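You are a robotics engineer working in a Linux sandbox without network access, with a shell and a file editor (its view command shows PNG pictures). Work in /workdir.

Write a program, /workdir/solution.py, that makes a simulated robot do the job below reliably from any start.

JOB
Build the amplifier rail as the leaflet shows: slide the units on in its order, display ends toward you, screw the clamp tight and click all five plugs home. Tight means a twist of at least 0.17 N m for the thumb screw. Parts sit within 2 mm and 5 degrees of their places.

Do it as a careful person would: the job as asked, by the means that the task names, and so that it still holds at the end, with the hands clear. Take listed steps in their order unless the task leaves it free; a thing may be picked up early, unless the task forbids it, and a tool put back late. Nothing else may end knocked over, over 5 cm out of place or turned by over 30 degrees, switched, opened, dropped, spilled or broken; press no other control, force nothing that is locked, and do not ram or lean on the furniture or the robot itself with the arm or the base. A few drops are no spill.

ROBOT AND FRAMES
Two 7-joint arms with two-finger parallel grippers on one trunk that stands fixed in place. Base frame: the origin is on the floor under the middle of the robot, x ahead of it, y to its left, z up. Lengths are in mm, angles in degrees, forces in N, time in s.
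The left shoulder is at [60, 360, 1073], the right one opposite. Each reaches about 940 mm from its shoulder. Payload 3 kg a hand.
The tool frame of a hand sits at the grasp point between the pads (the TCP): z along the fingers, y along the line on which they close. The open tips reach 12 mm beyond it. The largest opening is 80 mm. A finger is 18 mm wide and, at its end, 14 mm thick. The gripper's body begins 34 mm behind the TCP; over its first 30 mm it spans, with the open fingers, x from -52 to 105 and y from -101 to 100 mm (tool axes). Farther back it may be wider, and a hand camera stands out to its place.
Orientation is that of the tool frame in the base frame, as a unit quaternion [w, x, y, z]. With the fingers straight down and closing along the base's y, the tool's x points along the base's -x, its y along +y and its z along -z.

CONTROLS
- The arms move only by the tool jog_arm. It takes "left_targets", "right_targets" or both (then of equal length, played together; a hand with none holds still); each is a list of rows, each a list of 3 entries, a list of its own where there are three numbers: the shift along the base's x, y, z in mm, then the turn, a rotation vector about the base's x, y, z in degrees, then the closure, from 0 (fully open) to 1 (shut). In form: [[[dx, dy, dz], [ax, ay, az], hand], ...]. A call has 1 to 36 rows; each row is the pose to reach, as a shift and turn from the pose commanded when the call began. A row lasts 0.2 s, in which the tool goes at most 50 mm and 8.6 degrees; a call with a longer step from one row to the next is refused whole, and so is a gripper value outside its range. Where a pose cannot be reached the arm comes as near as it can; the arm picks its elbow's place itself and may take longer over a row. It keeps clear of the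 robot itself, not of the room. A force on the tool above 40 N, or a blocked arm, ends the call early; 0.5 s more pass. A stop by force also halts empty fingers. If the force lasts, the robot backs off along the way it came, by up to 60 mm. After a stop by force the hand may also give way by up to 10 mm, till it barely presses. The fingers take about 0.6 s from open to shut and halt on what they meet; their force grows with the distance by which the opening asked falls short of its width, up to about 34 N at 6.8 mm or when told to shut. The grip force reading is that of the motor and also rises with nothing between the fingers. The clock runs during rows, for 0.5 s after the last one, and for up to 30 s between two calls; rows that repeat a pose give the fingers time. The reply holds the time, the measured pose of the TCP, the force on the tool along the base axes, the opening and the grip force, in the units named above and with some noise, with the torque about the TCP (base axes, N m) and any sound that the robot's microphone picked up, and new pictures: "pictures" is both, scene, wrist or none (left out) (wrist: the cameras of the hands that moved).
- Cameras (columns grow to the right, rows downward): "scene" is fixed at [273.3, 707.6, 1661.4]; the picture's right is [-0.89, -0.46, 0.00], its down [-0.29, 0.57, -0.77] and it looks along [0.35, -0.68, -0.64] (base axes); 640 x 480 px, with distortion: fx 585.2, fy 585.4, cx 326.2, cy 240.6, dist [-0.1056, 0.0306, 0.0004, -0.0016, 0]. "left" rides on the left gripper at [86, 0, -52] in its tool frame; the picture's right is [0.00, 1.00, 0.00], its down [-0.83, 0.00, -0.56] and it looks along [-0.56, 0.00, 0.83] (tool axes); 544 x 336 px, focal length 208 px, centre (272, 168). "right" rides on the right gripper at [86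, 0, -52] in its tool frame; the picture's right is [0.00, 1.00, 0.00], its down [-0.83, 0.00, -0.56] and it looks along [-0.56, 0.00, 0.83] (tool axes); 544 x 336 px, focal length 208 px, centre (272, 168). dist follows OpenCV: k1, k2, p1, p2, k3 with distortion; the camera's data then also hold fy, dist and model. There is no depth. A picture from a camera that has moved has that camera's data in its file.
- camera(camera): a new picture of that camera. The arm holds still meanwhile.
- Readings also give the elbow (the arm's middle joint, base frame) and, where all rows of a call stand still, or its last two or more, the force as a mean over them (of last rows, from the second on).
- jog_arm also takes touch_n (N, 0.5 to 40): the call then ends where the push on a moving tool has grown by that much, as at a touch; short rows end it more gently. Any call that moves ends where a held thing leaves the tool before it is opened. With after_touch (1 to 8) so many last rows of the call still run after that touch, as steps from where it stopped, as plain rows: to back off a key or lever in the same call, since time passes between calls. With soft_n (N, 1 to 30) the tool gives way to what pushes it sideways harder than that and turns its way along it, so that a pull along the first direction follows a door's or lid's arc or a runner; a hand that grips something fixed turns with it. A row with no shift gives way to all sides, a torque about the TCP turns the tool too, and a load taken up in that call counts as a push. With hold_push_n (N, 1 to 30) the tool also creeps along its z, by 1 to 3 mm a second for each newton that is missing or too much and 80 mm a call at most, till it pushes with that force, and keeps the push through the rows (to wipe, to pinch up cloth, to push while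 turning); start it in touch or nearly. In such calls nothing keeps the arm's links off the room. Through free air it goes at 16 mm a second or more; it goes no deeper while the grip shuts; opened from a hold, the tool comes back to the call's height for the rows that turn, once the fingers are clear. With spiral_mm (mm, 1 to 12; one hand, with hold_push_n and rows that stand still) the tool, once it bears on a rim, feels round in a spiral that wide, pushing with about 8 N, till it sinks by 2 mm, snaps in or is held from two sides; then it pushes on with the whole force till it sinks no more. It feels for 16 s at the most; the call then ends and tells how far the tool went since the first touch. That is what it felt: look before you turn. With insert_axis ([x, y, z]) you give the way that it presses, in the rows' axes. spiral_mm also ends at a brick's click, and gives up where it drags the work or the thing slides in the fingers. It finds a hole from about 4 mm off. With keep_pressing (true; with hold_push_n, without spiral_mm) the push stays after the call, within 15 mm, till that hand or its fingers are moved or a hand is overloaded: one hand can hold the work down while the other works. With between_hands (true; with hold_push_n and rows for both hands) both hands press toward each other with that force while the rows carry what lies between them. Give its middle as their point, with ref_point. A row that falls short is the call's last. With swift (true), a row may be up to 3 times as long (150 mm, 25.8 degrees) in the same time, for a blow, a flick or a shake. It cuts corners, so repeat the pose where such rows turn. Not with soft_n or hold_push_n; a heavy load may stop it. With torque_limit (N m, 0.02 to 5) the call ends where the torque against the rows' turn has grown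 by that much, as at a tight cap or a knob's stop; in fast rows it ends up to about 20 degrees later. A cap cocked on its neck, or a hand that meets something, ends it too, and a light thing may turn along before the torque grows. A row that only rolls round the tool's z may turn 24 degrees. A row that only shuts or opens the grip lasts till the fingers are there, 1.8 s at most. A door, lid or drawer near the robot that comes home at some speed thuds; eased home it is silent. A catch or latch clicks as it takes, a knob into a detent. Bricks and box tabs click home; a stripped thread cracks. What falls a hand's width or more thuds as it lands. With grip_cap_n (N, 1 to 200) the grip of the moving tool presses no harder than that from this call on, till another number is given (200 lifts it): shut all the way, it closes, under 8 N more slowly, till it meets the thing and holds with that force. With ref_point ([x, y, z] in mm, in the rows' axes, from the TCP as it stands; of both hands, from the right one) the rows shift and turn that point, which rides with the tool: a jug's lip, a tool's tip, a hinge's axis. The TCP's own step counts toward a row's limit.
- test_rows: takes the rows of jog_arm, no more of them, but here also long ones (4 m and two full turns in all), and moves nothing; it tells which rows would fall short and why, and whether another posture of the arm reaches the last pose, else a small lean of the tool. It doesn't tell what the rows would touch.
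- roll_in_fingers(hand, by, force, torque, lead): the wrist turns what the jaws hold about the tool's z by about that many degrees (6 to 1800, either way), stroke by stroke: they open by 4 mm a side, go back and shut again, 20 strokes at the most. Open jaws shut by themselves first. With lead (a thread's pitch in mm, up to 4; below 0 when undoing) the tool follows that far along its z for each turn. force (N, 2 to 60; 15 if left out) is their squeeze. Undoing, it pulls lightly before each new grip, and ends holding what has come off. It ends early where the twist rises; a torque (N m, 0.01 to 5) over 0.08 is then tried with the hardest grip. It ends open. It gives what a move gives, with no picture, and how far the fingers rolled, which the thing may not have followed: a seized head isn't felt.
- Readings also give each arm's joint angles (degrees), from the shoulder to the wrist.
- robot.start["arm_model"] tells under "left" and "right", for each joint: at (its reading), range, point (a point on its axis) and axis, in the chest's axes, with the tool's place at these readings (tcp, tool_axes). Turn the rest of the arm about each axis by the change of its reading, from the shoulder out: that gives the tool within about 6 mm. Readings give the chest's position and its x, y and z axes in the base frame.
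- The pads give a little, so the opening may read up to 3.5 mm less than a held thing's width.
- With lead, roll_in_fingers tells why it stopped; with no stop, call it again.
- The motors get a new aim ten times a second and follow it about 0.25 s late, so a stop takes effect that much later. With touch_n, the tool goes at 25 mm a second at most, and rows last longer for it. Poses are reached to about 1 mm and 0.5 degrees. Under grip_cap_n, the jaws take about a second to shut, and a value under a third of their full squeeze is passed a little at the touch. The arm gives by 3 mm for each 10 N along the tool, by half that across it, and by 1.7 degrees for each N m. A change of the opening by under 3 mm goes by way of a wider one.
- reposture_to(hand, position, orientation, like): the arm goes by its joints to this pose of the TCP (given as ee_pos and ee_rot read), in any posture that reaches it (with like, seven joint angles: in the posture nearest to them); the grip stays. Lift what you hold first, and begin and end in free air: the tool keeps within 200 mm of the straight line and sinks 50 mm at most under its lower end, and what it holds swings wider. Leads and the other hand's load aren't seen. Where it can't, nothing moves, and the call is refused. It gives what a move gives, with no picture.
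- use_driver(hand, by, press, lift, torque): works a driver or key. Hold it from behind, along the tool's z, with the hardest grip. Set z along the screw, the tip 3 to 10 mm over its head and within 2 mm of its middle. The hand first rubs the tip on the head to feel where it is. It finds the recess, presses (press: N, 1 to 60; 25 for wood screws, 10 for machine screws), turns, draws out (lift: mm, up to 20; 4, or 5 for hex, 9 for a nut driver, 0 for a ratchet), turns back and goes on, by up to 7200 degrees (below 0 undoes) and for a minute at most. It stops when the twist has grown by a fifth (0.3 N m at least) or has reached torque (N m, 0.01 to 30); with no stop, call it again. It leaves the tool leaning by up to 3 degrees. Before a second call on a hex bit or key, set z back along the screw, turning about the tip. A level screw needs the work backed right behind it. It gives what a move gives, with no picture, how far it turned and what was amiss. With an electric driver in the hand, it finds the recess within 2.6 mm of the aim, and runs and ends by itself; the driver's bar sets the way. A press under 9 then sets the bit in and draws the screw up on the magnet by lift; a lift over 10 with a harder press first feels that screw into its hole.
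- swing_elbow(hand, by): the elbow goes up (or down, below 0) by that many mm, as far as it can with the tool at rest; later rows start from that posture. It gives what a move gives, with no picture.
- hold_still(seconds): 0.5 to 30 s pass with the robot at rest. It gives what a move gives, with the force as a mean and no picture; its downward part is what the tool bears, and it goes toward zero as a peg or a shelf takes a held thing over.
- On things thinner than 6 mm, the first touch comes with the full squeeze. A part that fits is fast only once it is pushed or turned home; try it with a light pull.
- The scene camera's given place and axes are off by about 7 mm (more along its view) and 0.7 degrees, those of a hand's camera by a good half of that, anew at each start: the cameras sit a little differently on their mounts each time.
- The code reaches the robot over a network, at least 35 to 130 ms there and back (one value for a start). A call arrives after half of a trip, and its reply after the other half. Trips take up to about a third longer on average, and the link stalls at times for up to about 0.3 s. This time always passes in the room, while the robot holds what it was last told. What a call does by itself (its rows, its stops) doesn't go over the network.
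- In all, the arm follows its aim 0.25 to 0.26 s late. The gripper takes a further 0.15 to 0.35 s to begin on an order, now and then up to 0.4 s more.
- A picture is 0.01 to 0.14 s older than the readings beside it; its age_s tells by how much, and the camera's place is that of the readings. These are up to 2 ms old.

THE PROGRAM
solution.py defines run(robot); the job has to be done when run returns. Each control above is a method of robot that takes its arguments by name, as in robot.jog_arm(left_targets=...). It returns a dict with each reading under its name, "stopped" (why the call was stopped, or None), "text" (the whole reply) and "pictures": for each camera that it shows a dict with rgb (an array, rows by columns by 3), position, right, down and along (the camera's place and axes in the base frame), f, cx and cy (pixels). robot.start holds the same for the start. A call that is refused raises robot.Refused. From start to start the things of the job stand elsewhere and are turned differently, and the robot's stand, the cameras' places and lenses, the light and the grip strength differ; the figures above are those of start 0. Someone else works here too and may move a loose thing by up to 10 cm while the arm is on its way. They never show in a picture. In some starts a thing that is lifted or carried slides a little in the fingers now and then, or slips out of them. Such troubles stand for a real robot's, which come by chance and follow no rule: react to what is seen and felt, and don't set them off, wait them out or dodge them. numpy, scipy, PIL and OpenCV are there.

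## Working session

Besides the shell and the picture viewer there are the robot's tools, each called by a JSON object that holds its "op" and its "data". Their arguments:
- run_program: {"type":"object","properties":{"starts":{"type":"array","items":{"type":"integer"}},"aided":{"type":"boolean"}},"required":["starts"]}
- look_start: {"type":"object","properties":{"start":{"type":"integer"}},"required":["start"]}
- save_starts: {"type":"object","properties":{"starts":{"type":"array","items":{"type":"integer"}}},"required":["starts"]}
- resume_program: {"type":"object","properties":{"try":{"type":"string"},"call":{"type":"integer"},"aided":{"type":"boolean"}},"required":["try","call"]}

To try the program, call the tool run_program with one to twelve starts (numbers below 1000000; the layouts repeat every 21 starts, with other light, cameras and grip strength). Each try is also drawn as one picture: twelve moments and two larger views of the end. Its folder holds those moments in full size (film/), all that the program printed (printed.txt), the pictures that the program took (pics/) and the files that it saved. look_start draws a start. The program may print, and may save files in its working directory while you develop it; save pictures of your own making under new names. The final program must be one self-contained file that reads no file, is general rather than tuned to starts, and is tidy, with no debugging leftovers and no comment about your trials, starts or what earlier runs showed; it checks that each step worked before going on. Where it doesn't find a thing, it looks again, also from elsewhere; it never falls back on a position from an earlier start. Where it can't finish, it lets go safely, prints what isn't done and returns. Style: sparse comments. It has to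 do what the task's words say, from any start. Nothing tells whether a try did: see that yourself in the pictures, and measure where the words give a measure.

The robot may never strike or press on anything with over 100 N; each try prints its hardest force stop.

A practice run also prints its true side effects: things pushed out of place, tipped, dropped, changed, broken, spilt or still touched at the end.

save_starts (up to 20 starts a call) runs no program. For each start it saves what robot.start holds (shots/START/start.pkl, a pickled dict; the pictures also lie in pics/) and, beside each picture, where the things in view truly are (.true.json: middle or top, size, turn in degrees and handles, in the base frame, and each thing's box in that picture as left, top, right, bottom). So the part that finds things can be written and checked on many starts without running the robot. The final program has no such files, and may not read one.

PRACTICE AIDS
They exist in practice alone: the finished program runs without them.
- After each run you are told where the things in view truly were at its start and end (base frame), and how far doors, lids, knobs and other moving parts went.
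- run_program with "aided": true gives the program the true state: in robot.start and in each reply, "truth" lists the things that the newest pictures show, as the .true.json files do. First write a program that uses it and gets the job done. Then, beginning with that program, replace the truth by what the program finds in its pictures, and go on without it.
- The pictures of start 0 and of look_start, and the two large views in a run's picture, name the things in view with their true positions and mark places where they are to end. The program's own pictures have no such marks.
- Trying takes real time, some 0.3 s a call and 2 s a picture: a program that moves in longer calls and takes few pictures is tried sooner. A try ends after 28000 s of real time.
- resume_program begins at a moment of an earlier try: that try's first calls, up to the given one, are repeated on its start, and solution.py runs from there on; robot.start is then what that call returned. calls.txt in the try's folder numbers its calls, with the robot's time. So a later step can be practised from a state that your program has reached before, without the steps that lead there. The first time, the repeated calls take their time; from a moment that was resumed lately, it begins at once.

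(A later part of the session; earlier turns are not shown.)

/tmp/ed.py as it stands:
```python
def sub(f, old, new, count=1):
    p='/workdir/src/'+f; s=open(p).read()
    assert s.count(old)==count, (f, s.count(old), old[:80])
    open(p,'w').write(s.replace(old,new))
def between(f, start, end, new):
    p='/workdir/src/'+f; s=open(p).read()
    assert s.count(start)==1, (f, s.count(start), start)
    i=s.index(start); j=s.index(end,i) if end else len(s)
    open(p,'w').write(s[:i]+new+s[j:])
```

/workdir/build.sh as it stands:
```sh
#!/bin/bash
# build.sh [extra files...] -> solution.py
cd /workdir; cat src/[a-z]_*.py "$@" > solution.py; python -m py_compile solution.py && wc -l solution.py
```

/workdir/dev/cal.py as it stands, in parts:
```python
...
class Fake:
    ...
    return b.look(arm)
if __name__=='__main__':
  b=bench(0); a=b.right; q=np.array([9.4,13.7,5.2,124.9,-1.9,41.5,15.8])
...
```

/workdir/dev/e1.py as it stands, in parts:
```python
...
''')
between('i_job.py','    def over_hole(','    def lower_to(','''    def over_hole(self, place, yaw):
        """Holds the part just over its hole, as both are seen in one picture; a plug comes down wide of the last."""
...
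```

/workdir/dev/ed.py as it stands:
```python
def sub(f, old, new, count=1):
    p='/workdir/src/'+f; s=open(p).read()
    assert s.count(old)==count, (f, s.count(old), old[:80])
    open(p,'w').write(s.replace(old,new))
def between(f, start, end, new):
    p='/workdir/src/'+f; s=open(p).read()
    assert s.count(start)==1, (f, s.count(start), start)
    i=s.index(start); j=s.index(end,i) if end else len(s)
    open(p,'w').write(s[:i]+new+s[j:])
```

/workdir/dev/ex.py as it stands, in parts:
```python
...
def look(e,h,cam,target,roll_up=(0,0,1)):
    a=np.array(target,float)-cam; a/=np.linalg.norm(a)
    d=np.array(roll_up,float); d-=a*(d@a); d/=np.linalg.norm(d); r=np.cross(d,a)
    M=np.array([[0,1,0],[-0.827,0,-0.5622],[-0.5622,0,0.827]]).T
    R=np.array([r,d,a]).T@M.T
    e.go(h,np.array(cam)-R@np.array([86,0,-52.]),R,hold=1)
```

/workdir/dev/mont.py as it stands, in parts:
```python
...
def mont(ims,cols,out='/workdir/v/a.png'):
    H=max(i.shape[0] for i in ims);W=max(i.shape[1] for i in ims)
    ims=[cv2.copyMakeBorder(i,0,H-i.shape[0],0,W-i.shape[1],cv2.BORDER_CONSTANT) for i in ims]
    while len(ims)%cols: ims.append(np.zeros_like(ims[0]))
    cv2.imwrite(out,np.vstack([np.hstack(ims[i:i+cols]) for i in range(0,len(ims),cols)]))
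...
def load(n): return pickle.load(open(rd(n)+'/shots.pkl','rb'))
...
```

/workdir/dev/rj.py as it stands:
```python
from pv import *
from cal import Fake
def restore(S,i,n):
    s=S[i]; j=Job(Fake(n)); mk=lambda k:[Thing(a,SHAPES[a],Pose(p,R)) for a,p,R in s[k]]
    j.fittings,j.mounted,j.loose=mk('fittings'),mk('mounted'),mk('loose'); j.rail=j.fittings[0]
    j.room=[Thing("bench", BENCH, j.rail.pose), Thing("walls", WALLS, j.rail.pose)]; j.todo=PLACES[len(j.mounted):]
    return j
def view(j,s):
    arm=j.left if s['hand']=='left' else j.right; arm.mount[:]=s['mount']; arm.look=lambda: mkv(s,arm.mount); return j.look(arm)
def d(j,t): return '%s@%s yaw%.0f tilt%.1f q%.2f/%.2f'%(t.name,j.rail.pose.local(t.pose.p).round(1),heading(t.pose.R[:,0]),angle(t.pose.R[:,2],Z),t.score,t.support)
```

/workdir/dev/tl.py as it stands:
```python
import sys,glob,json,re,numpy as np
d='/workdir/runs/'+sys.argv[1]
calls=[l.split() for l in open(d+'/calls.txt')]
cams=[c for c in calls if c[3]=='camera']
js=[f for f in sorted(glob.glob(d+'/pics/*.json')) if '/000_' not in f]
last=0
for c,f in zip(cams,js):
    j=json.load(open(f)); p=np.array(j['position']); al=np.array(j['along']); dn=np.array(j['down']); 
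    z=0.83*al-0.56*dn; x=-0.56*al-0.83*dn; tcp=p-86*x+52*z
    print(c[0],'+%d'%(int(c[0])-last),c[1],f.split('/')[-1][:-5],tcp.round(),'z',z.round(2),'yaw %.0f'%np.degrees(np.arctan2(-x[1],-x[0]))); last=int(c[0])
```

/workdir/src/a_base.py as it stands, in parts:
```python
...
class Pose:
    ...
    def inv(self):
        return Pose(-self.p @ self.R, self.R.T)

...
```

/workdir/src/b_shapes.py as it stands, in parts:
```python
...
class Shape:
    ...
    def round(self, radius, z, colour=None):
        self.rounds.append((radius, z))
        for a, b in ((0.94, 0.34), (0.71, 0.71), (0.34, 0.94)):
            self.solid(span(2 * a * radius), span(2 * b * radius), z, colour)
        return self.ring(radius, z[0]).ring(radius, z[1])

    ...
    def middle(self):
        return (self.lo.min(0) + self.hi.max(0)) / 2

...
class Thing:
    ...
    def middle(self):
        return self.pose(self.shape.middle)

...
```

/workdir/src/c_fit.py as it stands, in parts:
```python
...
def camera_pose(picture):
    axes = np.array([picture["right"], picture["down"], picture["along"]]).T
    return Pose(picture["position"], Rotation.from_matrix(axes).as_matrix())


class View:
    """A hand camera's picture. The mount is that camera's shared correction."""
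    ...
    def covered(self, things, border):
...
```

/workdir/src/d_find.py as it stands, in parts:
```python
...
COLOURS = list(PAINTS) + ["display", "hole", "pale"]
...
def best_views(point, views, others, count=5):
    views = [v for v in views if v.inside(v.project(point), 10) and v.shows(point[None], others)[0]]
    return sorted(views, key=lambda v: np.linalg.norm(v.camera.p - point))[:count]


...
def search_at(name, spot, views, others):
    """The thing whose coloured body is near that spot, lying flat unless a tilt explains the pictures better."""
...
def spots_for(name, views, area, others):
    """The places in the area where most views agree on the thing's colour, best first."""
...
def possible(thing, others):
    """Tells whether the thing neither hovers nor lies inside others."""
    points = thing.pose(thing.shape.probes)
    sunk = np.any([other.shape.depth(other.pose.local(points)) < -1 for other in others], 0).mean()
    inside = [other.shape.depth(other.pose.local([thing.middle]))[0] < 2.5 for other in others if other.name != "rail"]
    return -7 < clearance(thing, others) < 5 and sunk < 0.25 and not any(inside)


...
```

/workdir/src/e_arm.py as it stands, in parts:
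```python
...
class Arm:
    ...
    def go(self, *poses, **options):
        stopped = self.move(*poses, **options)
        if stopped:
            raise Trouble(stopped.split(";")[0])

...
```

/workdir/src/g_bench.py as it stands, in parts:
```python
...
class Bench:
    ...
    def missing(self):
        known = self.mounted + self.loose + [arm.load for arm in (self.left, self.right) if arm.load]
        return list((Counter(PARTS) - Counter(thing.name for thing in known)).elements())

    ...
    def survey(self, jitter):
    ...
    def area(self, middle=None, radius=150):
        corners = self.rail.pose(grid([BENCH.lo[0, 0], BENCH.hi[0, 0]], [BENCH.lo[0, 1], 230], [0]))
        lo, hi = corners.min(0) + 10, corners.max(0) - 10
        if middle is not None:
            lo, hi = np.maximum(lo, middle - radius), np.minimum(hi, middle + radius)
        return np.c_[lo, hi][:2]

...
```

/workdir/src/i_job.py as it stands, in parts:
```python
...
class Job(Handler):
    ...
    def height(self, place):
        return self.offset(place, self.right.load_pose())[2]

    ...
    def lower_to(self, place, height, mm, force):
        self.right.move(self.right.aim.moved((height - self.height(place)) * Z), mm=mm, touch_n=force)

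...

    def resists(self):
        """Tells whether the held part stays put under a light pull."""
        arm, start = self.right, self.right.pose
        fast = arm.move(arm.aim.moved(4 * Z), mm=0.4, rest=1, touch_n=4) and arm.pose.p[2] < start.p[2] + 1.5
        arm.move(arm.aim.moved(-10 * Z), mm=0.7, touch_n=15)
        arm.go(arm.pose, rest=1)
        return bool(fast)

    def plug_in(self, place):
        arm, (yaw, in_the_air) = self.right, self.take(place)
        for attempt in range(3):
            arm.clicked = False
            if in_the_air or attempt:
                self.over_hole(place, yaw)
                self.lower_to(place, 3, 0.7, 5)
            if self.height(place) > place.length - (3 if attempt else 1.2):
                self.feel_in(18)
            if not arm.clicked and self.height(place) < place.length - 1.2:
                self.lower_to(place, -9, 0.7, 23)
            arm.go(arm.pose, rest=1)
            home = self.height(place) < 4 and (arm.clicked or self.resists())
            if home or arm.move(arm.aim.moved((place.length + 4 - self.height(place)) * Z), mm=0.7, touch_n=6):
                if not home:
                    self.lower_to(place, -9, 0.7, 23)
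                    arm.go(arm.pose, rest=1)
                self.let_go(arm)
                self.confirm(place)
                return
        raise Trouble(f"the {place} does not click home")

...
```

```bash
cd /workdir; ./build.sh; sed -n 1,58p src/d_find.py; sed -n 135,297p src/d_find.py; python dev/tl.py 042_start6056 | sed 's/  */ /g' | awk '{print $1,$3,$4,$5,$6,$7,$8}' | sed -n 1,135p | tr '\n' ';' | cut -c1-6000; cat runs/042_start6056/pics/00[1-9]*json | head -40 | tr -d ' \n'
```

```text
2047 solution.py


# ---------------------------------------------------------------- finding things

# Brightness, red tint and green tint against the bare table (logarithms), and their spreads.
PAINTS = {
    "table": ((0, 0, 0), (0.08, 0.018, 0.014)),
    "shade": ((-0.3, 0, 0), (0.25, 0.025, 0.018)),
    "white": ((0.27, 0.03, 0.005), (0.13, 0.022, 0.016)),
    "beige": ((0, 0.085, 0.013), (0.3, 0.024, 0.016)),
    "grey": ((-0.25, -0.058, -0.007), (0.22, 0.02, 0.016)),
    "steel": ((-0.25, -0.12, -0.005), (0.35, 0.045, 0.02)),
    "plate": ((-0.85, -0.075, -0.012), (0.3, 0.03, 0.022)),
    "black": ((-1.25, 0, 0), (0.27, 0.035, 0.025)),
    "blue": ((-0.65, -1.05, -0.04), (0.35, 0.3, 0.09)),
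    "red": ((-0.85, 1.05, -0.5), (0.35, 0.3, 0.11)),
    "yellow": ((-0.4, 1.3, 0.48), (0.35, 0.35, 0.14)),
    "teal": ((-0.6, -0.85, 0.42), (0.35, 0.25, 0.13)),
    "green": ((-0.6, -0.2, 0.55), (0.35, 0.13, 0.18)),
    "orange": ((-0.4, 1.3, -0.05), (0.35, 0.35, 0.12)),
}
COLOURS = list(PAINTS) + ["display", "hole", "pale"]
ALIKE = {"board": ("rail",), "end unit": ("board",), "gateway": ("board",), "white plug": ("clamp", "white plug")}
CERTAIN, CLEAR, PLAUSIBLE = 1.25, 1.0, 0.7


def blur(image, sigma):
    return cv2.GaussianBlur(np.asarray(image, np.float32), (0, 0), sigma)


def paint(view, bare):
    """Tells for each pixel how likely each colour is, given pixels of the bare table."""
    def tints(sigma):
        return np.log(blur(view.rgb, sigma) + 4) @ np.float32([[1 / 3, 1, -0.5], [1 / 3, 0, 1], [1 / 3, -1, -0.5]])

    seen = np.dstack([tints(0.7)[..., :1], tints(1.3)[..., 1:]])
    seen -= np.median(sample(seen, bare), 0)
    for limits in ((0.45, 0.05, 0.03), (0.15, 0.035, 0.025)):
        plain = (np.abs(seen) < limits).all(2)[::2, ::2, None]
        drift = blur(seen[::2, ::2] * plain, 9) / (blur(plain, 9)[..., None] + 0.03)
        seen -= cv2.resize(drift, tuple(view.size))
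    odds = np.array([np.exp(-0.5 * (((seen - mean) / spread) ** 2).sum(2)) / np.prod(spread) ** 0.5
                     for mean, spread in np.float32(list(PAINTS.values()))])
    odds /= odds.sum(0) + 0.05
    dark = np.clip(-2 * seen[..., 0] - 1, 0, 1)
    dull = np.clip(2.2 - 2.5 * np.hypot(seen[..., 1], seen[..., 2]), 0, 1)
    view.paints = (255 * np.concatenate([odds, [dark * dull, dark, odds[2] + odds[3]]])).astype(np.uint8)


def edge_maps(view, reach):
    """The clearness of the edges within reach of each pixel, for eight directions."""
    if reach not in view.edges:
        dx, dy = (cv2.Sobel(view.smooth, cv2.CV_32F, *order, scale=0.125) for order in ((1, 0), (0, 1)))
        xx, yy, xy = (dx * dx).sum(2), (dy * dy).sum(2), (dx * dy).sum(2)
        slope, across = np.sqrt(xx + yy), np.arctan2(2 * xy, xx - yy)
        clear = np.clip(1.6 * slope / (slope + 2 + 0.025 * view.smooth.mean(2)) - 0.45, 0, 1)
        clear *= np.clip(slope / (cv2.dilate(slope, np.ones((3, 3))) + 1e-6), 0, 1) ** 2
        disc = cv2.getStructuringElement(cv2.MORPH_ELLIPSE, (2 * reach - 1,) * 2)

def rests(name):
    """The turns in which a thing can lie on a level surface."""
    if name == "screw":
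        return [turn(Y, 78.6), turn(Y, 180)]
    if name in ("rail", "board", "leaflet"):
        return [turn(X, -30 * (name == "leaflet"))]
    return [turn(X, a) for a in (0, 90, 180, 270)] + [turn(Y, a) for a in (90, 270)]


def drop(shape, R):
    """The height of a shape's middle above the surface that it rests on."""
    return -((shape.points - shape.middle) @ R[2]).min() if shape.size.max() < 200 else R[2] @ shape.middle


def grid(*axes):
    return np.stack(np.meshgrid(*axes, indexing="ij"), -1).reshape(-1, len(axes))


def floor(points, things):
    """The height of whatever lies under the points."""
    top = np.full(len(points), TABLE)
    for thing in things:
        if thing.pose.R[2, 2] > 0.99:
            p = thing.pose.local(points)[:, None, :2]
            over = ((p > thing.shape.lo[:, :2]) & (p < thing.shape.hi[:, :2])).all(2)
            top = np.maximum(top, (over * (thing.pose.p[2] + thing.shape.hi[:, 2])).max(1))
    return top


def best_views(point, views, others, count=5):
    views = [v for v in views if v.inside(v.project(point), 10) and v.shows(point[None], others)[0]]
    return sorted(views, key=lambda v: np.linalg.norm(v.camera.p - point))[:count]


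def search(name, turns, middles, views, others, loose=False, spread=4.0):
    """Improves the most likely of these poses at random, then fits the best ones."""
    shape, chance = SHAPES[name], np.random.default_rng(0)
    score, found = looks(shape).score, []
    free = np.array([1, 1, loose]), np.array([loose, loose, 1])
    batches = [slice(i, i + 800) for i in range(0, len(turns), 800)]
    scores = np.concatenate([score(turns[batch], middles[batch], views, 3, 2) for batch in batches])
    for keep, reach, scale in ((60, 3, 1), (40, 3, 0.7), (24, 2, 0.5), (16, 2, 0.3), (10, 1, 0.2), (8, 1, 0.12)):
        pick, tries = np.argsort(-scores)[:keep], 40 if loose else 14
        steps = chance.normal(0, spread * scale, (2, len(pick), tries, 3)) * (np.arange(tries) > 0)[:, None]
        middles = middles[pick, None] + steps[0] * free[0]
        twist = (steps[1] * free[1] * 100 / shape.size.max()).reshape(-1, 3)
        turns = turn(twist, 1).reshape(len(pick), tries, 3, 3) @ turns[pick, None]
        scores = score(turns.reshape(-1, 3, 3), middles.reshape(-1, 3), views, reach).reshape(len(pick), tries)
        pick = np.arange(len(pick)), scores.argmax(1)
        turns, middles, scores = turns[pick], middles[pick], scores[pick]
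    for i in np.argsort(-scores)[:3]:
        found.append(Thing(name, shape, Pose(middles[i] - turns[i] @ shape.middle, turns[i]), FREE if loose else FLAT))
        fit(found[-1:], views, others, (2, 1.5, 1.5))
        rate(found[-1], views)
    return max(found, key=lambda thing: thing.quality)


def seam(thing, views):
    """How much more clearly the end unit's seam shows where this pose has it than on the other side."""
    lines = np.zeros(2)
    for view in views if thing.name == "end unit" else ():
        eye = thing.pose.local(view.camera.p)
        face, strips = [6 * np.sign(eye[0])], np.arange(-3, 3.1, 0.25)[:, None]
        upright = grid(face, [11], np.arange(9, 34, 0.7))[:, None] + strips * Y
        level = grid(face, np.arange(13, 29, 0.7), [26.5])[:, None] + strips * Z
        both = thing.pose(np.vstack([upright, level]) * np.reshape([1, 1, 1, 1, -1, 1], (2, 1, 1, 3)))
        if abs(unit(eye)[0]) > 0.45 and view.shows(both[:, :, 12].reshape(-1, 3)).all():
            grey = np.log(sample(view.rgb, view.project(both)).mean(3) + 4)
            lines += np.median(np.abs(2 * grey[..., 4:-4] - grey[..., :-8] - grey[..., 8:]).max(2), 1)
    return np.clip(np.log((lines[0] + 0.01) / (lines[1] + 0.01)), -1, 1)


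def best_twin(thing, views, others, lead=0.0):
    """The best of the half turns that leave a thing's outline nearly the same; upright, if in doubt."""
    if thing.name == "screw":
        axis = thing.pose.R[:, 2]
        level = unit(np.cross(Z if abs(axis[2]) < 0.99 else -X, axis))
        thing.pose.R = np.array([np.cross(level, axis), level, axis]).T
    if thing.name not in PARTS or thing.name == "screw":
        return thing
    middle = Pose(thing.shape.middle)
    twins = [thing.at(thing.pose * middle * Pose(R=turn(axis, 180)) * middle.inv()) for axis in (X, Y, Z)]
    for twin in twins:
        fit([twin], views, others, (2, 1.5, 1.5))
        rate(twin, views)
    return max([thing] + twins,
               key=lambda twin: merit(twin, others) + 0.15 * seam(twin, views) + lead * (twin is thing))


def clearance(thing, others):
    """How far the thing is from all that could bear it."""
    gaps = [gap(thing, other) for other in others if other.name != "leaflet"]
    return min(gaps + [thing.pose(thing.shape.points)[:, 2].min() - TABLE])


def merit(thing, others):
    """The thing's quality, less what speaks against its pose: hovering, sinking in, lying upside down."""
    return thing.quality - 0.06 * np.clip(abs(clearance(thing, others)) - 1.2, 0, 5) + 0.04 * thing.pose.R[2, 2]


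def search_at(name, spot, views, others):
    """The thing whose coloured body is near that spot, lying flat unless a tilt explains the pictures better."""
    shape, small, chance = SHAPES[name], name in PARTS, np.random.default_rng(0)
    views = best_views(spot, views, others)
    if len(views) < 2:
        return None
    extent = (shape.hi[0] - shape.lo[0]).max()
    steps = np.linspace(-1, 1, 5) * (3 + extent / 7) if small else np.linspace(-1, 1, 15) * extent / 3.5
    spots, body = spot + grid(steps, steps, [0]), (shape.lo[0] + shape.hi[0]) / 2 - shape.middle
    spots[:, 2] = floor(spots, others)
    level = np.array([turn(Z, a) @ R for R in rests(name) for a in range(0, 360, 15 if small else 6)])
    middles = np.vstack([spots - R @ body * [1, 1, 0] + drop(shape, R) * Z for R in level])
    found = [best_twin(search(name, np.repeat(level, len(spots), 0), middles, views, others), views, others)]
    if small and merit(found[0], others) < CERTAIN and any(gap(found[0], o) < 10 for o in others):
        near_level = turn(chance.normal(0, 8, (5000, 3)), 1) @ chance.choice(level[:24], 5000)
        for turns in (near_level, Rotation.random(12000, 0).as_matrix()):
            middles = spot + chance.normal(0, steps[-1] / 2, (len(turns), 3)) - turns @ body
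            found.append(best_twin(search(name, turns, middles, views, others, loose=True), views, others))
    return max(found, key=lambda thing: merit(thing, others) + 0.08 * (thing.slack is FLAT))


def spots_for(name, views, area, others):
    """The places in the area where most views agree on the thing's colour, best first."""
    shape = SHAPES[name]
    axes = [np.arange(*limits, 4.0) for limits in area] + [TABLE + np.array([6, 15, 24, 33, 45, 58])]
    spots = grid(*axes)
    total, weights = np.zeros(len(spots)), np.full(len(spots), 0.3)
    for view in views:
        u, v = np.clip(view.project(spots) + 0.5, 0, view.size - 1).astype(int).T
        alike = view.covered([o for o in others if o.name in ALIKE.get(name, ()) + ("leaflet",)], 2)
        likely = view.paints[COLOURS.index(shape.colours[0])] * (view.on_bench & ~alike)
        weight = view.free[v, u] * (200 / np.linalg.norm(spots - view.camera.p, axis=1)) ** 2
        total += weight * likely[v, u] / 255
        weights += weight
    votes = (total / weights).reshape([len(a) for a in axes])
    smooth = blur(votes.max(2) ** 2, (shape.hi[0] - shape.lo[0]).max() / 24)
    peaks = np.argwhere((smooth == ndimage.maximum_filter(smooth, 7)) & (smooth > 0.01))
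    peaks = sorted(peaks, key=lambda peak: -smooth[tuple(peak)])
    spots = [spots.reshape(*votes.shape, 3)[i, j, votes[i, j].argmax()] for i, j in peaks]
    return [spot for spot in spots if all(o.shape.depth(o.pose.local([spot]))[0] > 1 for o in others)]


def possible(thing, others):
    """Tells whether the thing neither hovers nor lies inside others."""
    points = thing.pose(thing.shape.probes)
    sunk = np.any([other.shape.depth(other.pose.local(points)) < -1 for other in others], 0).mean()
    inside = [other.shape.depth(other.pose.local([thing.middle]))[0] < 2.5 for other in others if other.name != "rail"]
    return -7 < clearance(thing, others) < 5 and sunk < 0.25 and not any(inside)


def find(name, views, area, others):
    best = None
    for spot in spots_for(name, views, area, others)[:4]:
        thing = search_at(name, spot, views, others)
        if not thing or not possible(thing, others):
            continue
        if thing.quality > max(best.quality if best else 0, PLAUSIBLE + 0.15 * (thing.slack is FREE)):
            best = thing
            if best.quality > CERTAIN:
                break
    return best

3 5.6 004_right [ 598. -220. 904.];5 8.6 006_right [689. -70. 905.] z;7 13.6 009_right [ 689. -180. 905.];9 17.9 011_right [ 784. -161. 901.];13 22.4 016_right [ 735. -379. 901.];15 27.6 019_right [ 632. -337. 901.];17 29.5 021_right [ 702. -456. 901.];19 31.4 023_right [ 831. -478. 897.];21 34.0 026_right [ 824. -340. 900.];23 36.5 028_right [655. -96. 902.] z;26 42.7 032_left [644. -10. 901.] z;28 46.0 035_left [753. 81. 899.] z;30 49.1 037_left [715. 161. 900.] z;32 54.1 040_left [815. 192. 901.] z;34 55.9 042_left [643. 164. 895.] z;36 58.2 044_left [684. 32. 900.] z;40 97.4 050_right [ 779. -152. 892.];42 99.7 052_right [ 732. -391. 905.];45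 106.0 056_right [ 632. -323. 899.];47 108.1 058_right [ 707. -442. 913.];49 109.8 060_right [ 830. -477. 902.];51 112.5 063_right [ 820. -332. 907.];53 114.9 065_right [642. -90. 917.] z;56 121.1 069_left [628. 4. 915.] z;58 124.6 071_left [744. 97. 912.] z;60 127.5 074_left [716. 153. 909.] z;62 132.6 076_left [807. 194. 900.] z;64 134.6 079_left [634. 172. 903.] z;66 137.2 081_left [689. 17. 907.] z;69 153.3 085_right [ 794. -167. 908.];71 155.5 087_right [ 733. -377. 911.];74 161.6 091_right [ 629. -344. 908.];76 163.7 093_right [ 696. -464. 904.];78 165.3 095_right [ 829. -471. 900.];80 168.0 097_right [ 830. -335. 910.];82 170.5 100_right [652. -95. 905.] z;85 176.5 103_left [643. 4. 890.] z;87 179.9 106_left [752. 89. 892.] z;89 182.8 108_left [707. 165. 896.] z;91 187.4 110_left [824. 184. 907.] z;93 189.8 113_left [641. 160. 901.] z;95 191.8 115_left [690. 28. 895.] z;99 209.0 120_right [ 803. -158. 893.];101 211.4 122_right [ 724. -394. 920.];104 217.6 126_right [ 642. -316. 922.];106 219.6 128_right [ 717. -470. 885.];110 223.4 132_right [ 833. -493. 893.];112 226.6 134_right [ 825. -333. 883.];114 229.1 137_right [ 655. -117. 924.];117 235.2 140_left [618. 6. 924.] z;119 239.1 142_left [746. 65. 910.] z;121 242.1 145_left [718. 167. 923.] z;124 248.2 148_left [815. 205. 883.] z;127 251.2 151_left [622. 176. 879.] z;129 253.9 153_left [702. 29. 920.] z;132 268.5 157_right [ 792. -165. 891.];134 270.6 159_right [ 739. -375. 896.];136 275.9 161_right [ 637. -340. 904.];138 277.9 164_right [ 703. -451. 894.];140 279.7 166_right [ 835. -473. 898.];142 282.8 168_right [ 817. -327. 907.];144 285.4 170_right [656. -95. 904.] z;147 291.6 173_left [635. 0. 899.] z;149 294.9 176_left [765. 88. 902.] z;151 297.7 178_left [721. 154. 905.] z;153 302.6 180_left [821. 189. 906.]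 z;155 304.7 182_left [644. 163. 904.] z;157 307.3 184_left [682. 23. 904.] z;162 326.8 190_right [ 765. -149. 917.];164 329.2 192_right [ 749. -380. 925.];167 335.9 195_right [ 634. -325. 922.];169 338.1 198_right [ 721. -448. 891.];171 340.4 200_right [ 826. -494. 895.];173 342.4 202_right [ 821. -342. 896.];175 345.2 204_right [635. -76. 910.] z;179 352.4 208_left [664. -1. 877.] z;181 355.5 210_left [759. 98. 902.] z;183 358.9 213_left [740. 154. 885.] z;185 363.6 215_left [827. 188. 904.] z;187 366.4 217_left [655. 152. 883.] z;189 368.2 219_left [687. 31. 918.] z;192 385.4 223_right [ 787. -160. 894.];194 387.8 225_right [ 730. -378. 911.];196 392.9 227_right [ 634. -346. 894.];198 394.8 229_right [ 711. -457. 897.];200 396.6 231_right [ 830. -472. 904.];202 399.4 233_right [ 825. -347. 895.];204 401.9 236_right [650. -87. 911.] z;207 407.9 239_left [645. -6. 891.] z;209 411.2 241_left [760. 91. 897.] z;211 414.3 243_left [722. 164. 901.] z;213 419.4 245_left [806. 181. 901.] z;215 421.4 247_left [651. 155. 897.] z;217 423.8 250_left [680. 36. 903.] z;220 439.7 253_right [ 763. -167. 902.];222 442.1 255_right [ 714. -394. 922.];224 447.1 258_right [ 650. -321. 894.];226 449.6 260_right [ 720. -448. 918.];228 451.9 262_right [ 833. -456. 915.];230 454.3 264_right [ 835. -360. 895.];233 457.9 267_right [641. -80. 878.] z;236 464.9 270_left [637. 15. 891.] z;238 469.1 272_left [738. 87. 922.] z;240 472.0 275_left [738. 166. 925.] z;242 476.5 277_left [828. 212. 906.] z;244 478.5 279_left [646. 149. 916.] z;246 481.6 281_left [690. 34. 909.] z;251 499.2 287_right [ 836. -158. 806.];261 515.9 297_right [ 715. -338. 791.];269 528.9 306_right [ 713. -337. 813.];278 541.9 315_right [ 774. -183. 805.];288 564.5 326_right [774. -49. 827.] z;292 572.7 330_right [ 617. -320. 813.];302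 589.2 341_right [ 774. -190. 804.];312 612.0 351_right [775. -72. 827.] z;317 622.1 357_right [ 775. -433. 811.];328 641.1 368_right [ 775. -189. 803.];338 663.2 379_right [773. -84. 825.] z;343 673.5 384_right [ 641. -398. 811.];354 692.7 396_right [ 774. -189. 803.];364 714.0 406_right [775. -97. 825.] z;368 721.1 410_right [ 628. -504. 813.];378 737.3 421_right [ 773. -190. 804.];388 757.5 431_right [ 776. -110. 830.];394 768.6 438_right [ 939. -395. 829.];414 799.6 458_right [ 775. -398. 890.];416 803.1 460_right [ 775. -398. 890.];419 809.7 464_right [ 774. -398. 890.];422 819.4 467_right [ 773. -398. 813.];430 832.4 475_right [ 775. -389. 805.];438 847.2 483_right [ 774. -403. 832.];441 850.2 486_right [ 773. -398. 889.];443 853.6 489_right [ 773. -396. 890.];446 860.0 492_right [ 773. -391. 831.];457 879.6 503_right [ 764. -393. 792.];
{"position":[511.8,-220.0,955.7],"right":[-0.0015,1.0,-0.0006],"down":[0.8275,0.0016,0.5614],"along":[0.5614,0.0004,-0.8275],"f":208.1,"cx":272.0,"cy":168.0,"age_s":0.095}{"position":[659.1,10.7,956.6],"right":[0.9389,0.3443,0.0019],"down":[0.2842,-0.7779,0.5603],"along":[0.1944,-0.5255,-0.8283],"f":208.1,"cx":272.0,"cy":168.0,"age_s":0.101}{"position":[673.9,-265.0,956.8],"right":[-0.9847,0.1744,-0.0045],"down":[0.1415,0.8141,0.5633],"along":[0.1019,0.5539,-0.8263],"f":208.1,"cx":272.0,"cy":168.0,"age_s":0.084}
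```

```bash
cd /workdir/dev; export OMP_NUM_THREADS=1 OPENBLAS_NUM_THREADS=1; python - <<'EOF'
from ed import *
sub('i_job.py','''    def resists(self):''','''    def press_home(self, place):
        """Pushes the plug down, again and harder while it is nearly home but has not clicked."""
        arm = self.right
        for depth, force in ((-9, 23), (-13, 26), (-15, 28)):
            self.lower_to(place, depth, 0.7, force)
            arm.go(arm.pose, rest=1)
            if arm.clicked or self.height(place) > 4:
                return

    def resists(self):''')
sub('i_job.py','''                self.lower_to(place, -9, 0.7, 23)
            arm.go(arm.pose, rest=1)
            home =''','''                self.press_home(place)
            else:
                arm.go(arm.pose, rest=1)
            home =''')
sub('i_job.py','''                    self.lower_to(place, -9, 0.7, 23)
                    arm.go(arm.pose, rest=1)
''','''                    self.press_home(place)
''')
EOF
cat cal.py | head -30
cat > gw.py <<'EOF'
from rj import *
import os
def replay(d):
    fs=[f for f in sorted(glob.glob('/workdir/runs/%s/pics/*.json'%d)) if '/000_' not in f]
    j=Job(Fake(0)); it=iter(fs)
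    def look_from(arm,pose,jitter=0):
        f=next(it); assert arm.side in f,f
        p=json.load(open(f)); p['rgb']=cv2.imread(f[:-4]+'png')[...,::-1]
        arm.look=lambda: View(p,arm.mount,camera_pose(p)*arm.lens.inv(),80); v=j.look(arm); v.file=f; j.all.append(v); return [v]
    j.all=[]; j.look_from=look_from; j.park=lambda arm:None; j.look_all_over=lambda *a:None
    j.survey(0); return j
if __name__=='__main__':
    j=replay(sys.argv[1]); print(j.missing()); V=j.all
    for t in j.things: print(d(j,t),t.middle.round())
    sp=spots_for('gateway',V,j.area(),j.things); print(np.round(sp))
    for s in sp[:4]+[np.array([836,-158,758.])]:
        t=search_at('gateway',s,V,j.things); print(s,t and (d(j,t),t.middle.round(),possible(t,j.things)))
    B=best_views(np.array([836,-158,758.]),V,[],6); ims=[]
    for v in B:
        al=v.covered([o for o in j.things if o.name in ('board','leaflet')],2)
        ims+=[cv2.rotate(v.rgb[...,::-1].astype(np.uint8),1),cv2.rotate(np.dstack([v.paints[COLOURS.index('grey')],v.paints[COLOURS.index('grey')],(al*90).astype(np.uint8)]),1)]
    mont(ims,4)
EOF
python gw.py 042_start6056
```

```text
from dv import *
import time
NOM={0:(725,-37),1:(725,-37),2:(775,-37),3:(725,-87),4:(775,-37),5:(725,-87),6:(725,-37),7:(725,-37),8:(775,-37),9:(725,-137),10:(725,-87)}
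class Fake:
    def __init__(s,n): s.start=pickle.load(open(f'/workdir/shots/{n%21}/start.pkl','rb'))
def bench(n): return Bench(Fake(n))
def see(b,s):
    arm=b.left if s['hand']=='left' else b.right
    arm.look=lambda: mkv(s,arm.mount)
    return b.look(arm)
if __name__=='__main__':
  b=bench(0); a=b.right; q=np.array([9.4,13.7,5.2,124.9,-1.9,41.5,15.8])
  for q in (q,np.array([-7.9,54.9,-0.3,59.,0.4,66.2,-8.7])):
   for d in (40,70,100):
    q2=a.swivel(q,d); print(d,q2.round(),a.chain(q2)[1][3].round(),(a.chain((q+q2)/2)[0].p-a.chain(q)[0].p).round(1))
  for n in NOM:
    S=shots(23 if n==3 else 24,n); b=bench(n); v=see(b,S[0]); t0=time.time()
    sp=spots_for('rail',[v],((560,950),(-500,200)),[])
    print(n,[(round(x,2),p.round().tolist()) for x,p in sp[:3]])
    for x,p in sp[:3]:
        t=search_at('rail',p,[v],[])
        if t: print('    ',(t.pose.p[:2]-NOM[n]).round(1),round(heading(t.pose.R[:,0]),1),round(t.score,2),round(t.support,2))
    t=Thing('rail',RAIL,Pose([*NOM[n],740],turn(Z,-90))); fit([t],[v],reaches=(5,4,3,2,1.5)); print('   true',(t.pose.p[:2]-NOM[n]).round(1),round(rate(t,[v]),2),round(t.support,2),round(time.time()-t0,1))
['gateway']
rail@[0. 0. 0.] yaw-90 tilt0.0 q0.68/0.70 [ 774. -114.  763.]
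leaflet@[ 86.4 127.4  -0. ] yaw-88 tilt30.0 q0.00/0.44 [ 988. -121.  864.]
board@[-128.5   19.3   -0. ] yaw98 tilt0.0 q0.76/0.68 [794.  91. 753.]
blue amplifier@[ 286.2 -152.7    0. ] yaw136 tilt0.0 q0.91/0.63 [ 622. -324.  759.]
red amplifier@[400.2   1.4  -0. ] yaw91 tilt0.0 q0.79/0.63 [ 775. -438.  759.]
yellow amplifier@[ 366.9 -132.5    0. ] yaw83 tilt0.0 q0.80/0.59 [ 642. -405.  759.]
teal amplifier@[ 466.2 -139.7    0. ] yaw-174 tilt0.0 q0.82/0.61 [ 634. -504.  759.]
end unit@[355.1 167.   -0. ] yaw-17 tilt0.0 q0.78/0.55 [ 941. -393.  758.]
clamp@[263.4  35.5  -0. ] yaw-113 tilt0.0 q0.84/0.67 [ 810. -301.  750.]
screw@[ 28.5 -88.9   3.1] yaw147 tilt78.6 q0.64/0.56 [662. -51. 749.]
green plug@[  54.2 -109.    -0. ] yaw145 tilt0.0 q0.78/0.50 [665. -92. 752.]
white plug@[-162.2  -74.6    5. ] yaw-87 tilt90.0 q0.67/0.60 [688. 122. 745.]
white plug@[-116.8  -96.3   -0. ] yaw152 tilt0.0 q0.67/0.64 [678.  79. 752.]
white plug@[ 122.3 -107.8    0. ] yaw-177 tilt0.0 q0.60/0.62 [ 667. -160.  752.]
white plug@[ 230.4 -110.8    0. ] yaw-165 tilt0.0 q0.60/0.57 [ 663. -268.  752.]
[[ 812. -143.  773.]
 [ 632. -503.  785.]
 [ 624. -303.  746.]
 [ 592. -331.  773.]]
[ 811.84193014 -143.10706657  773.        ] ('gateway@[108.3  31.5   6. ] yaw2 tilt0.0 q0.25/0.21', array([ 806., -146.,  764.]), True)
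[ 631.84193014 -503.10706657  785.        ] ('gateway@[ 466.7 -146.     0. ] yaw-175 tilt0.0 q0.28/0.32', array([ 628., -504.,  758.]), False)
[ 623.84193014 -303.10706657  746.        ] ('gateway@[ 275.6 -163.2    5.2] yaw-54 tilt21.0 q0.27/0.30', array([ 616., -317.,  762.]), True)
[ 591.84193014 -331.10706657  773.        ] ('gateway@[ 281.9 -157.     0. ] yaw136 tilt0.0 q0.24/0.35', array([ 617., -320.,  758.]), False)
[ 836. -158.  758.] ('gateway@[119.6  61.3  -0. ] yaw2 tilt0.0 q0.34/0.55', array([ 836., -158.,  758.]), True)
```

View /workdir/v/a.png

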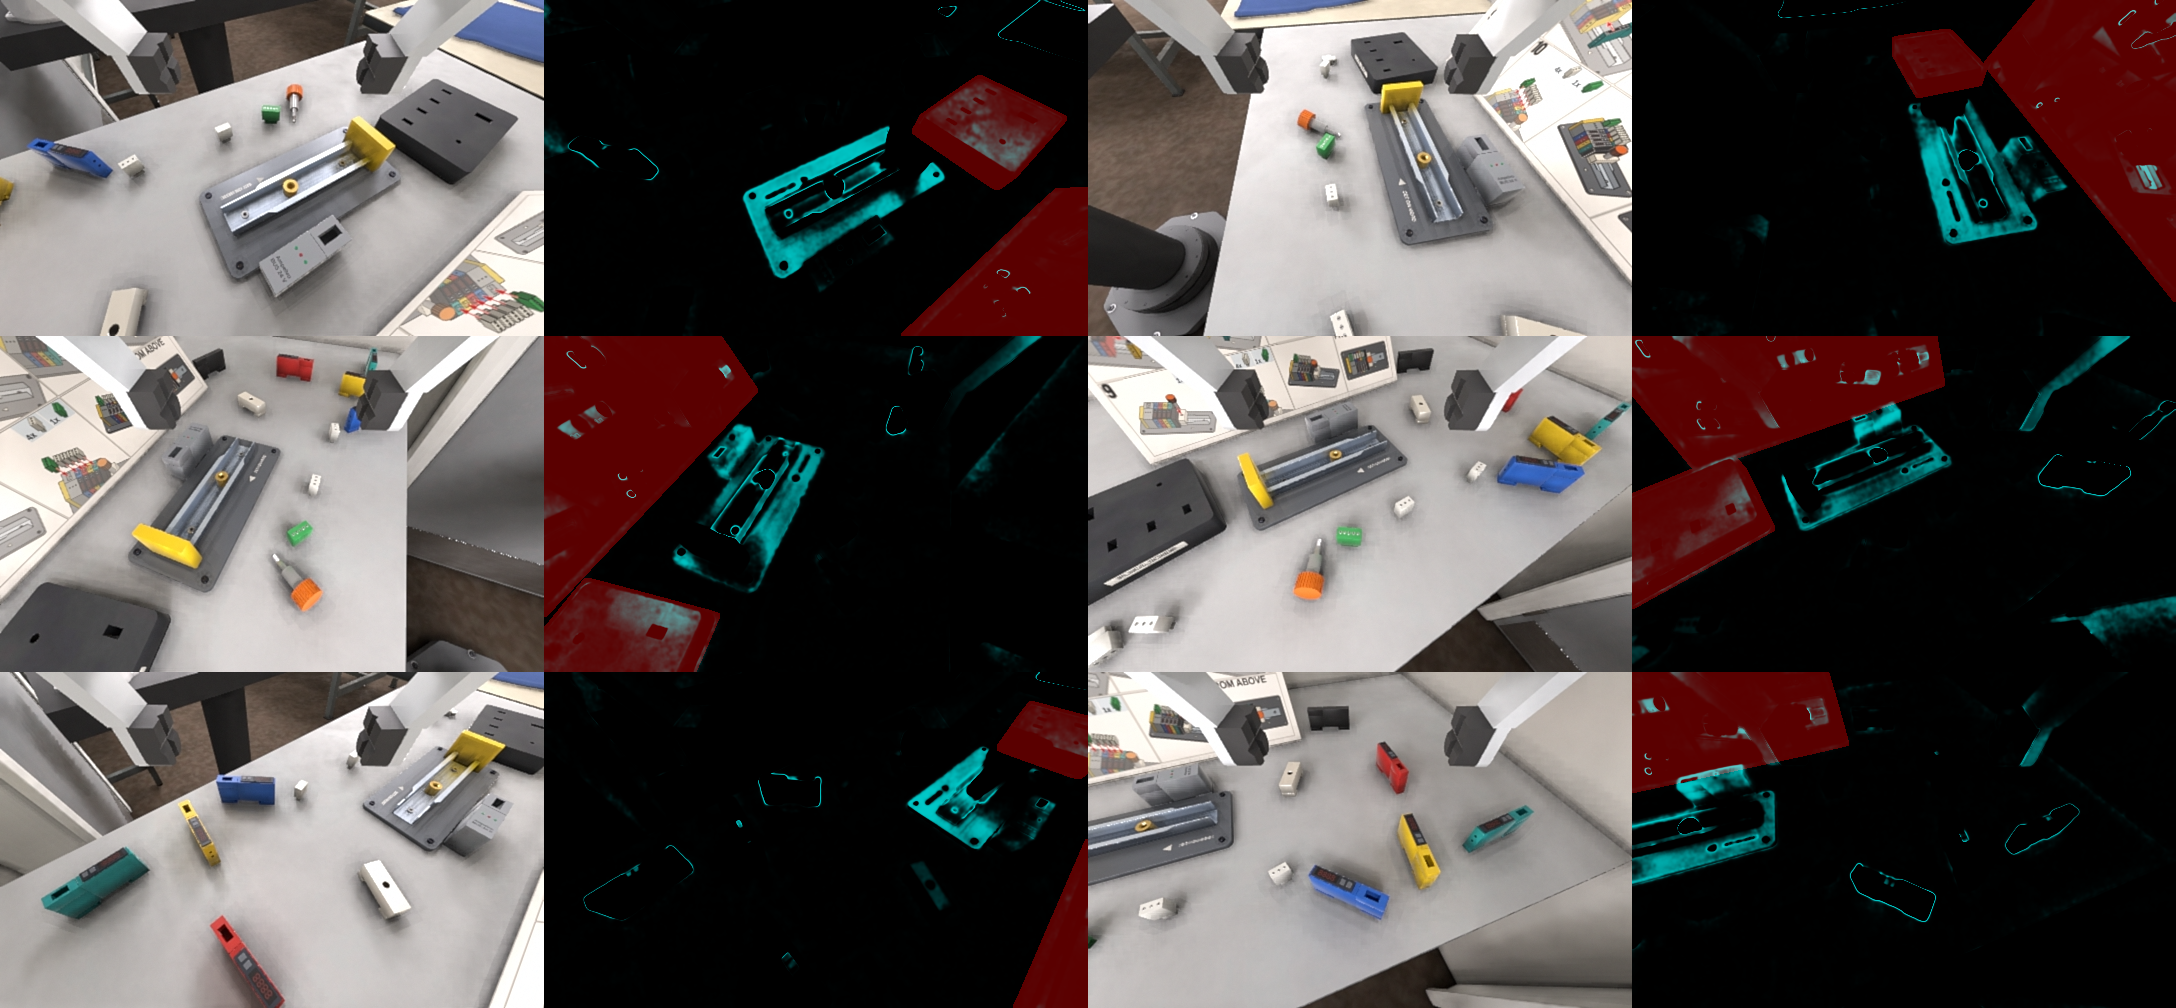

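```bash
cd /workdir; md5sum solution.py runs/042_start6049/solution.py; ls; ls src dev; ls /tmp/src_ctx11 2>/dev/null; wc -l src/*.py; cat build.sh
```

```text
660362c2020906bc7fe0de5c8e749ade  solution.py
660362c2020906bc7fe0de5c8e749ade  runs/042_start6049/solution.py
__pycache__
build.sh
dev
pics
runs
shots
solution.py
src
start0
truthlib.py
v
dev:
__pycache__
ba.py
cal.py
cal2.py
collect.py
dbg.py
det.py
dv.py
e1.py
ed.py
ex.py
exp17.py
g1.py
g2.py
gw.py
hc.py
hc2.py
hc3.py
hook.py
kin.py
lab.py
lg.sh
mont.py
pv.py
rj.py
short.py
sim.py
sim2.py
slips.py
st1.pkl
st1.py
st2.pkl
st2.py
st3.py
st4.py
st5.py
t10.py
t11.py
t12.py
t13.py
t14.py
t15.py
t16.py
t17.py
t18.py
t19.py
t2.py
t20.py
t21.py
t22.py
t23.py
t24.py
t25.py
t26.py
t27.py
t28.py
t29.py
t3.py
t30.py
t31.py
t32.py
t4.py
t40.py
t41.py
t42.py
t43.py
t44.py
t45.py
t46.py
t47.py
t48.py
t49.py
t5.py
t50.py
t51.py
t52.py
t6.py
t7.py
t8.py
t9.py
tl.py
tri.py

src:
a_base.py
b_shapes.py
c_fit.py
d_find.py
e_arm.py
f_plan.py
g_bench.py
h_handle.py
i_job.py
a_base.py
b_shapes.py
c_fit.py
d_find.py
e_arm.py
f_plan.py
g_bench.py
h_handle.py
i_job.py
   62 src/a_base.py
  224 src/b_shapes.py
  151 src/c_fit.py
  350 src/d_find.py
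  209 src/e_arm.py
  168 src/f_plan.py
  297 src/g_bench.py
  304 src/h_handle.py
  291 src/i_job.py
 2056 total
#!/bin/bash
# build.sh [extra files...] -> solution.py
cd /workdir; cat src/[a-z]_*.py "$@" > solution.py; python -m py_compile solution.py && wc -l solution.py
```

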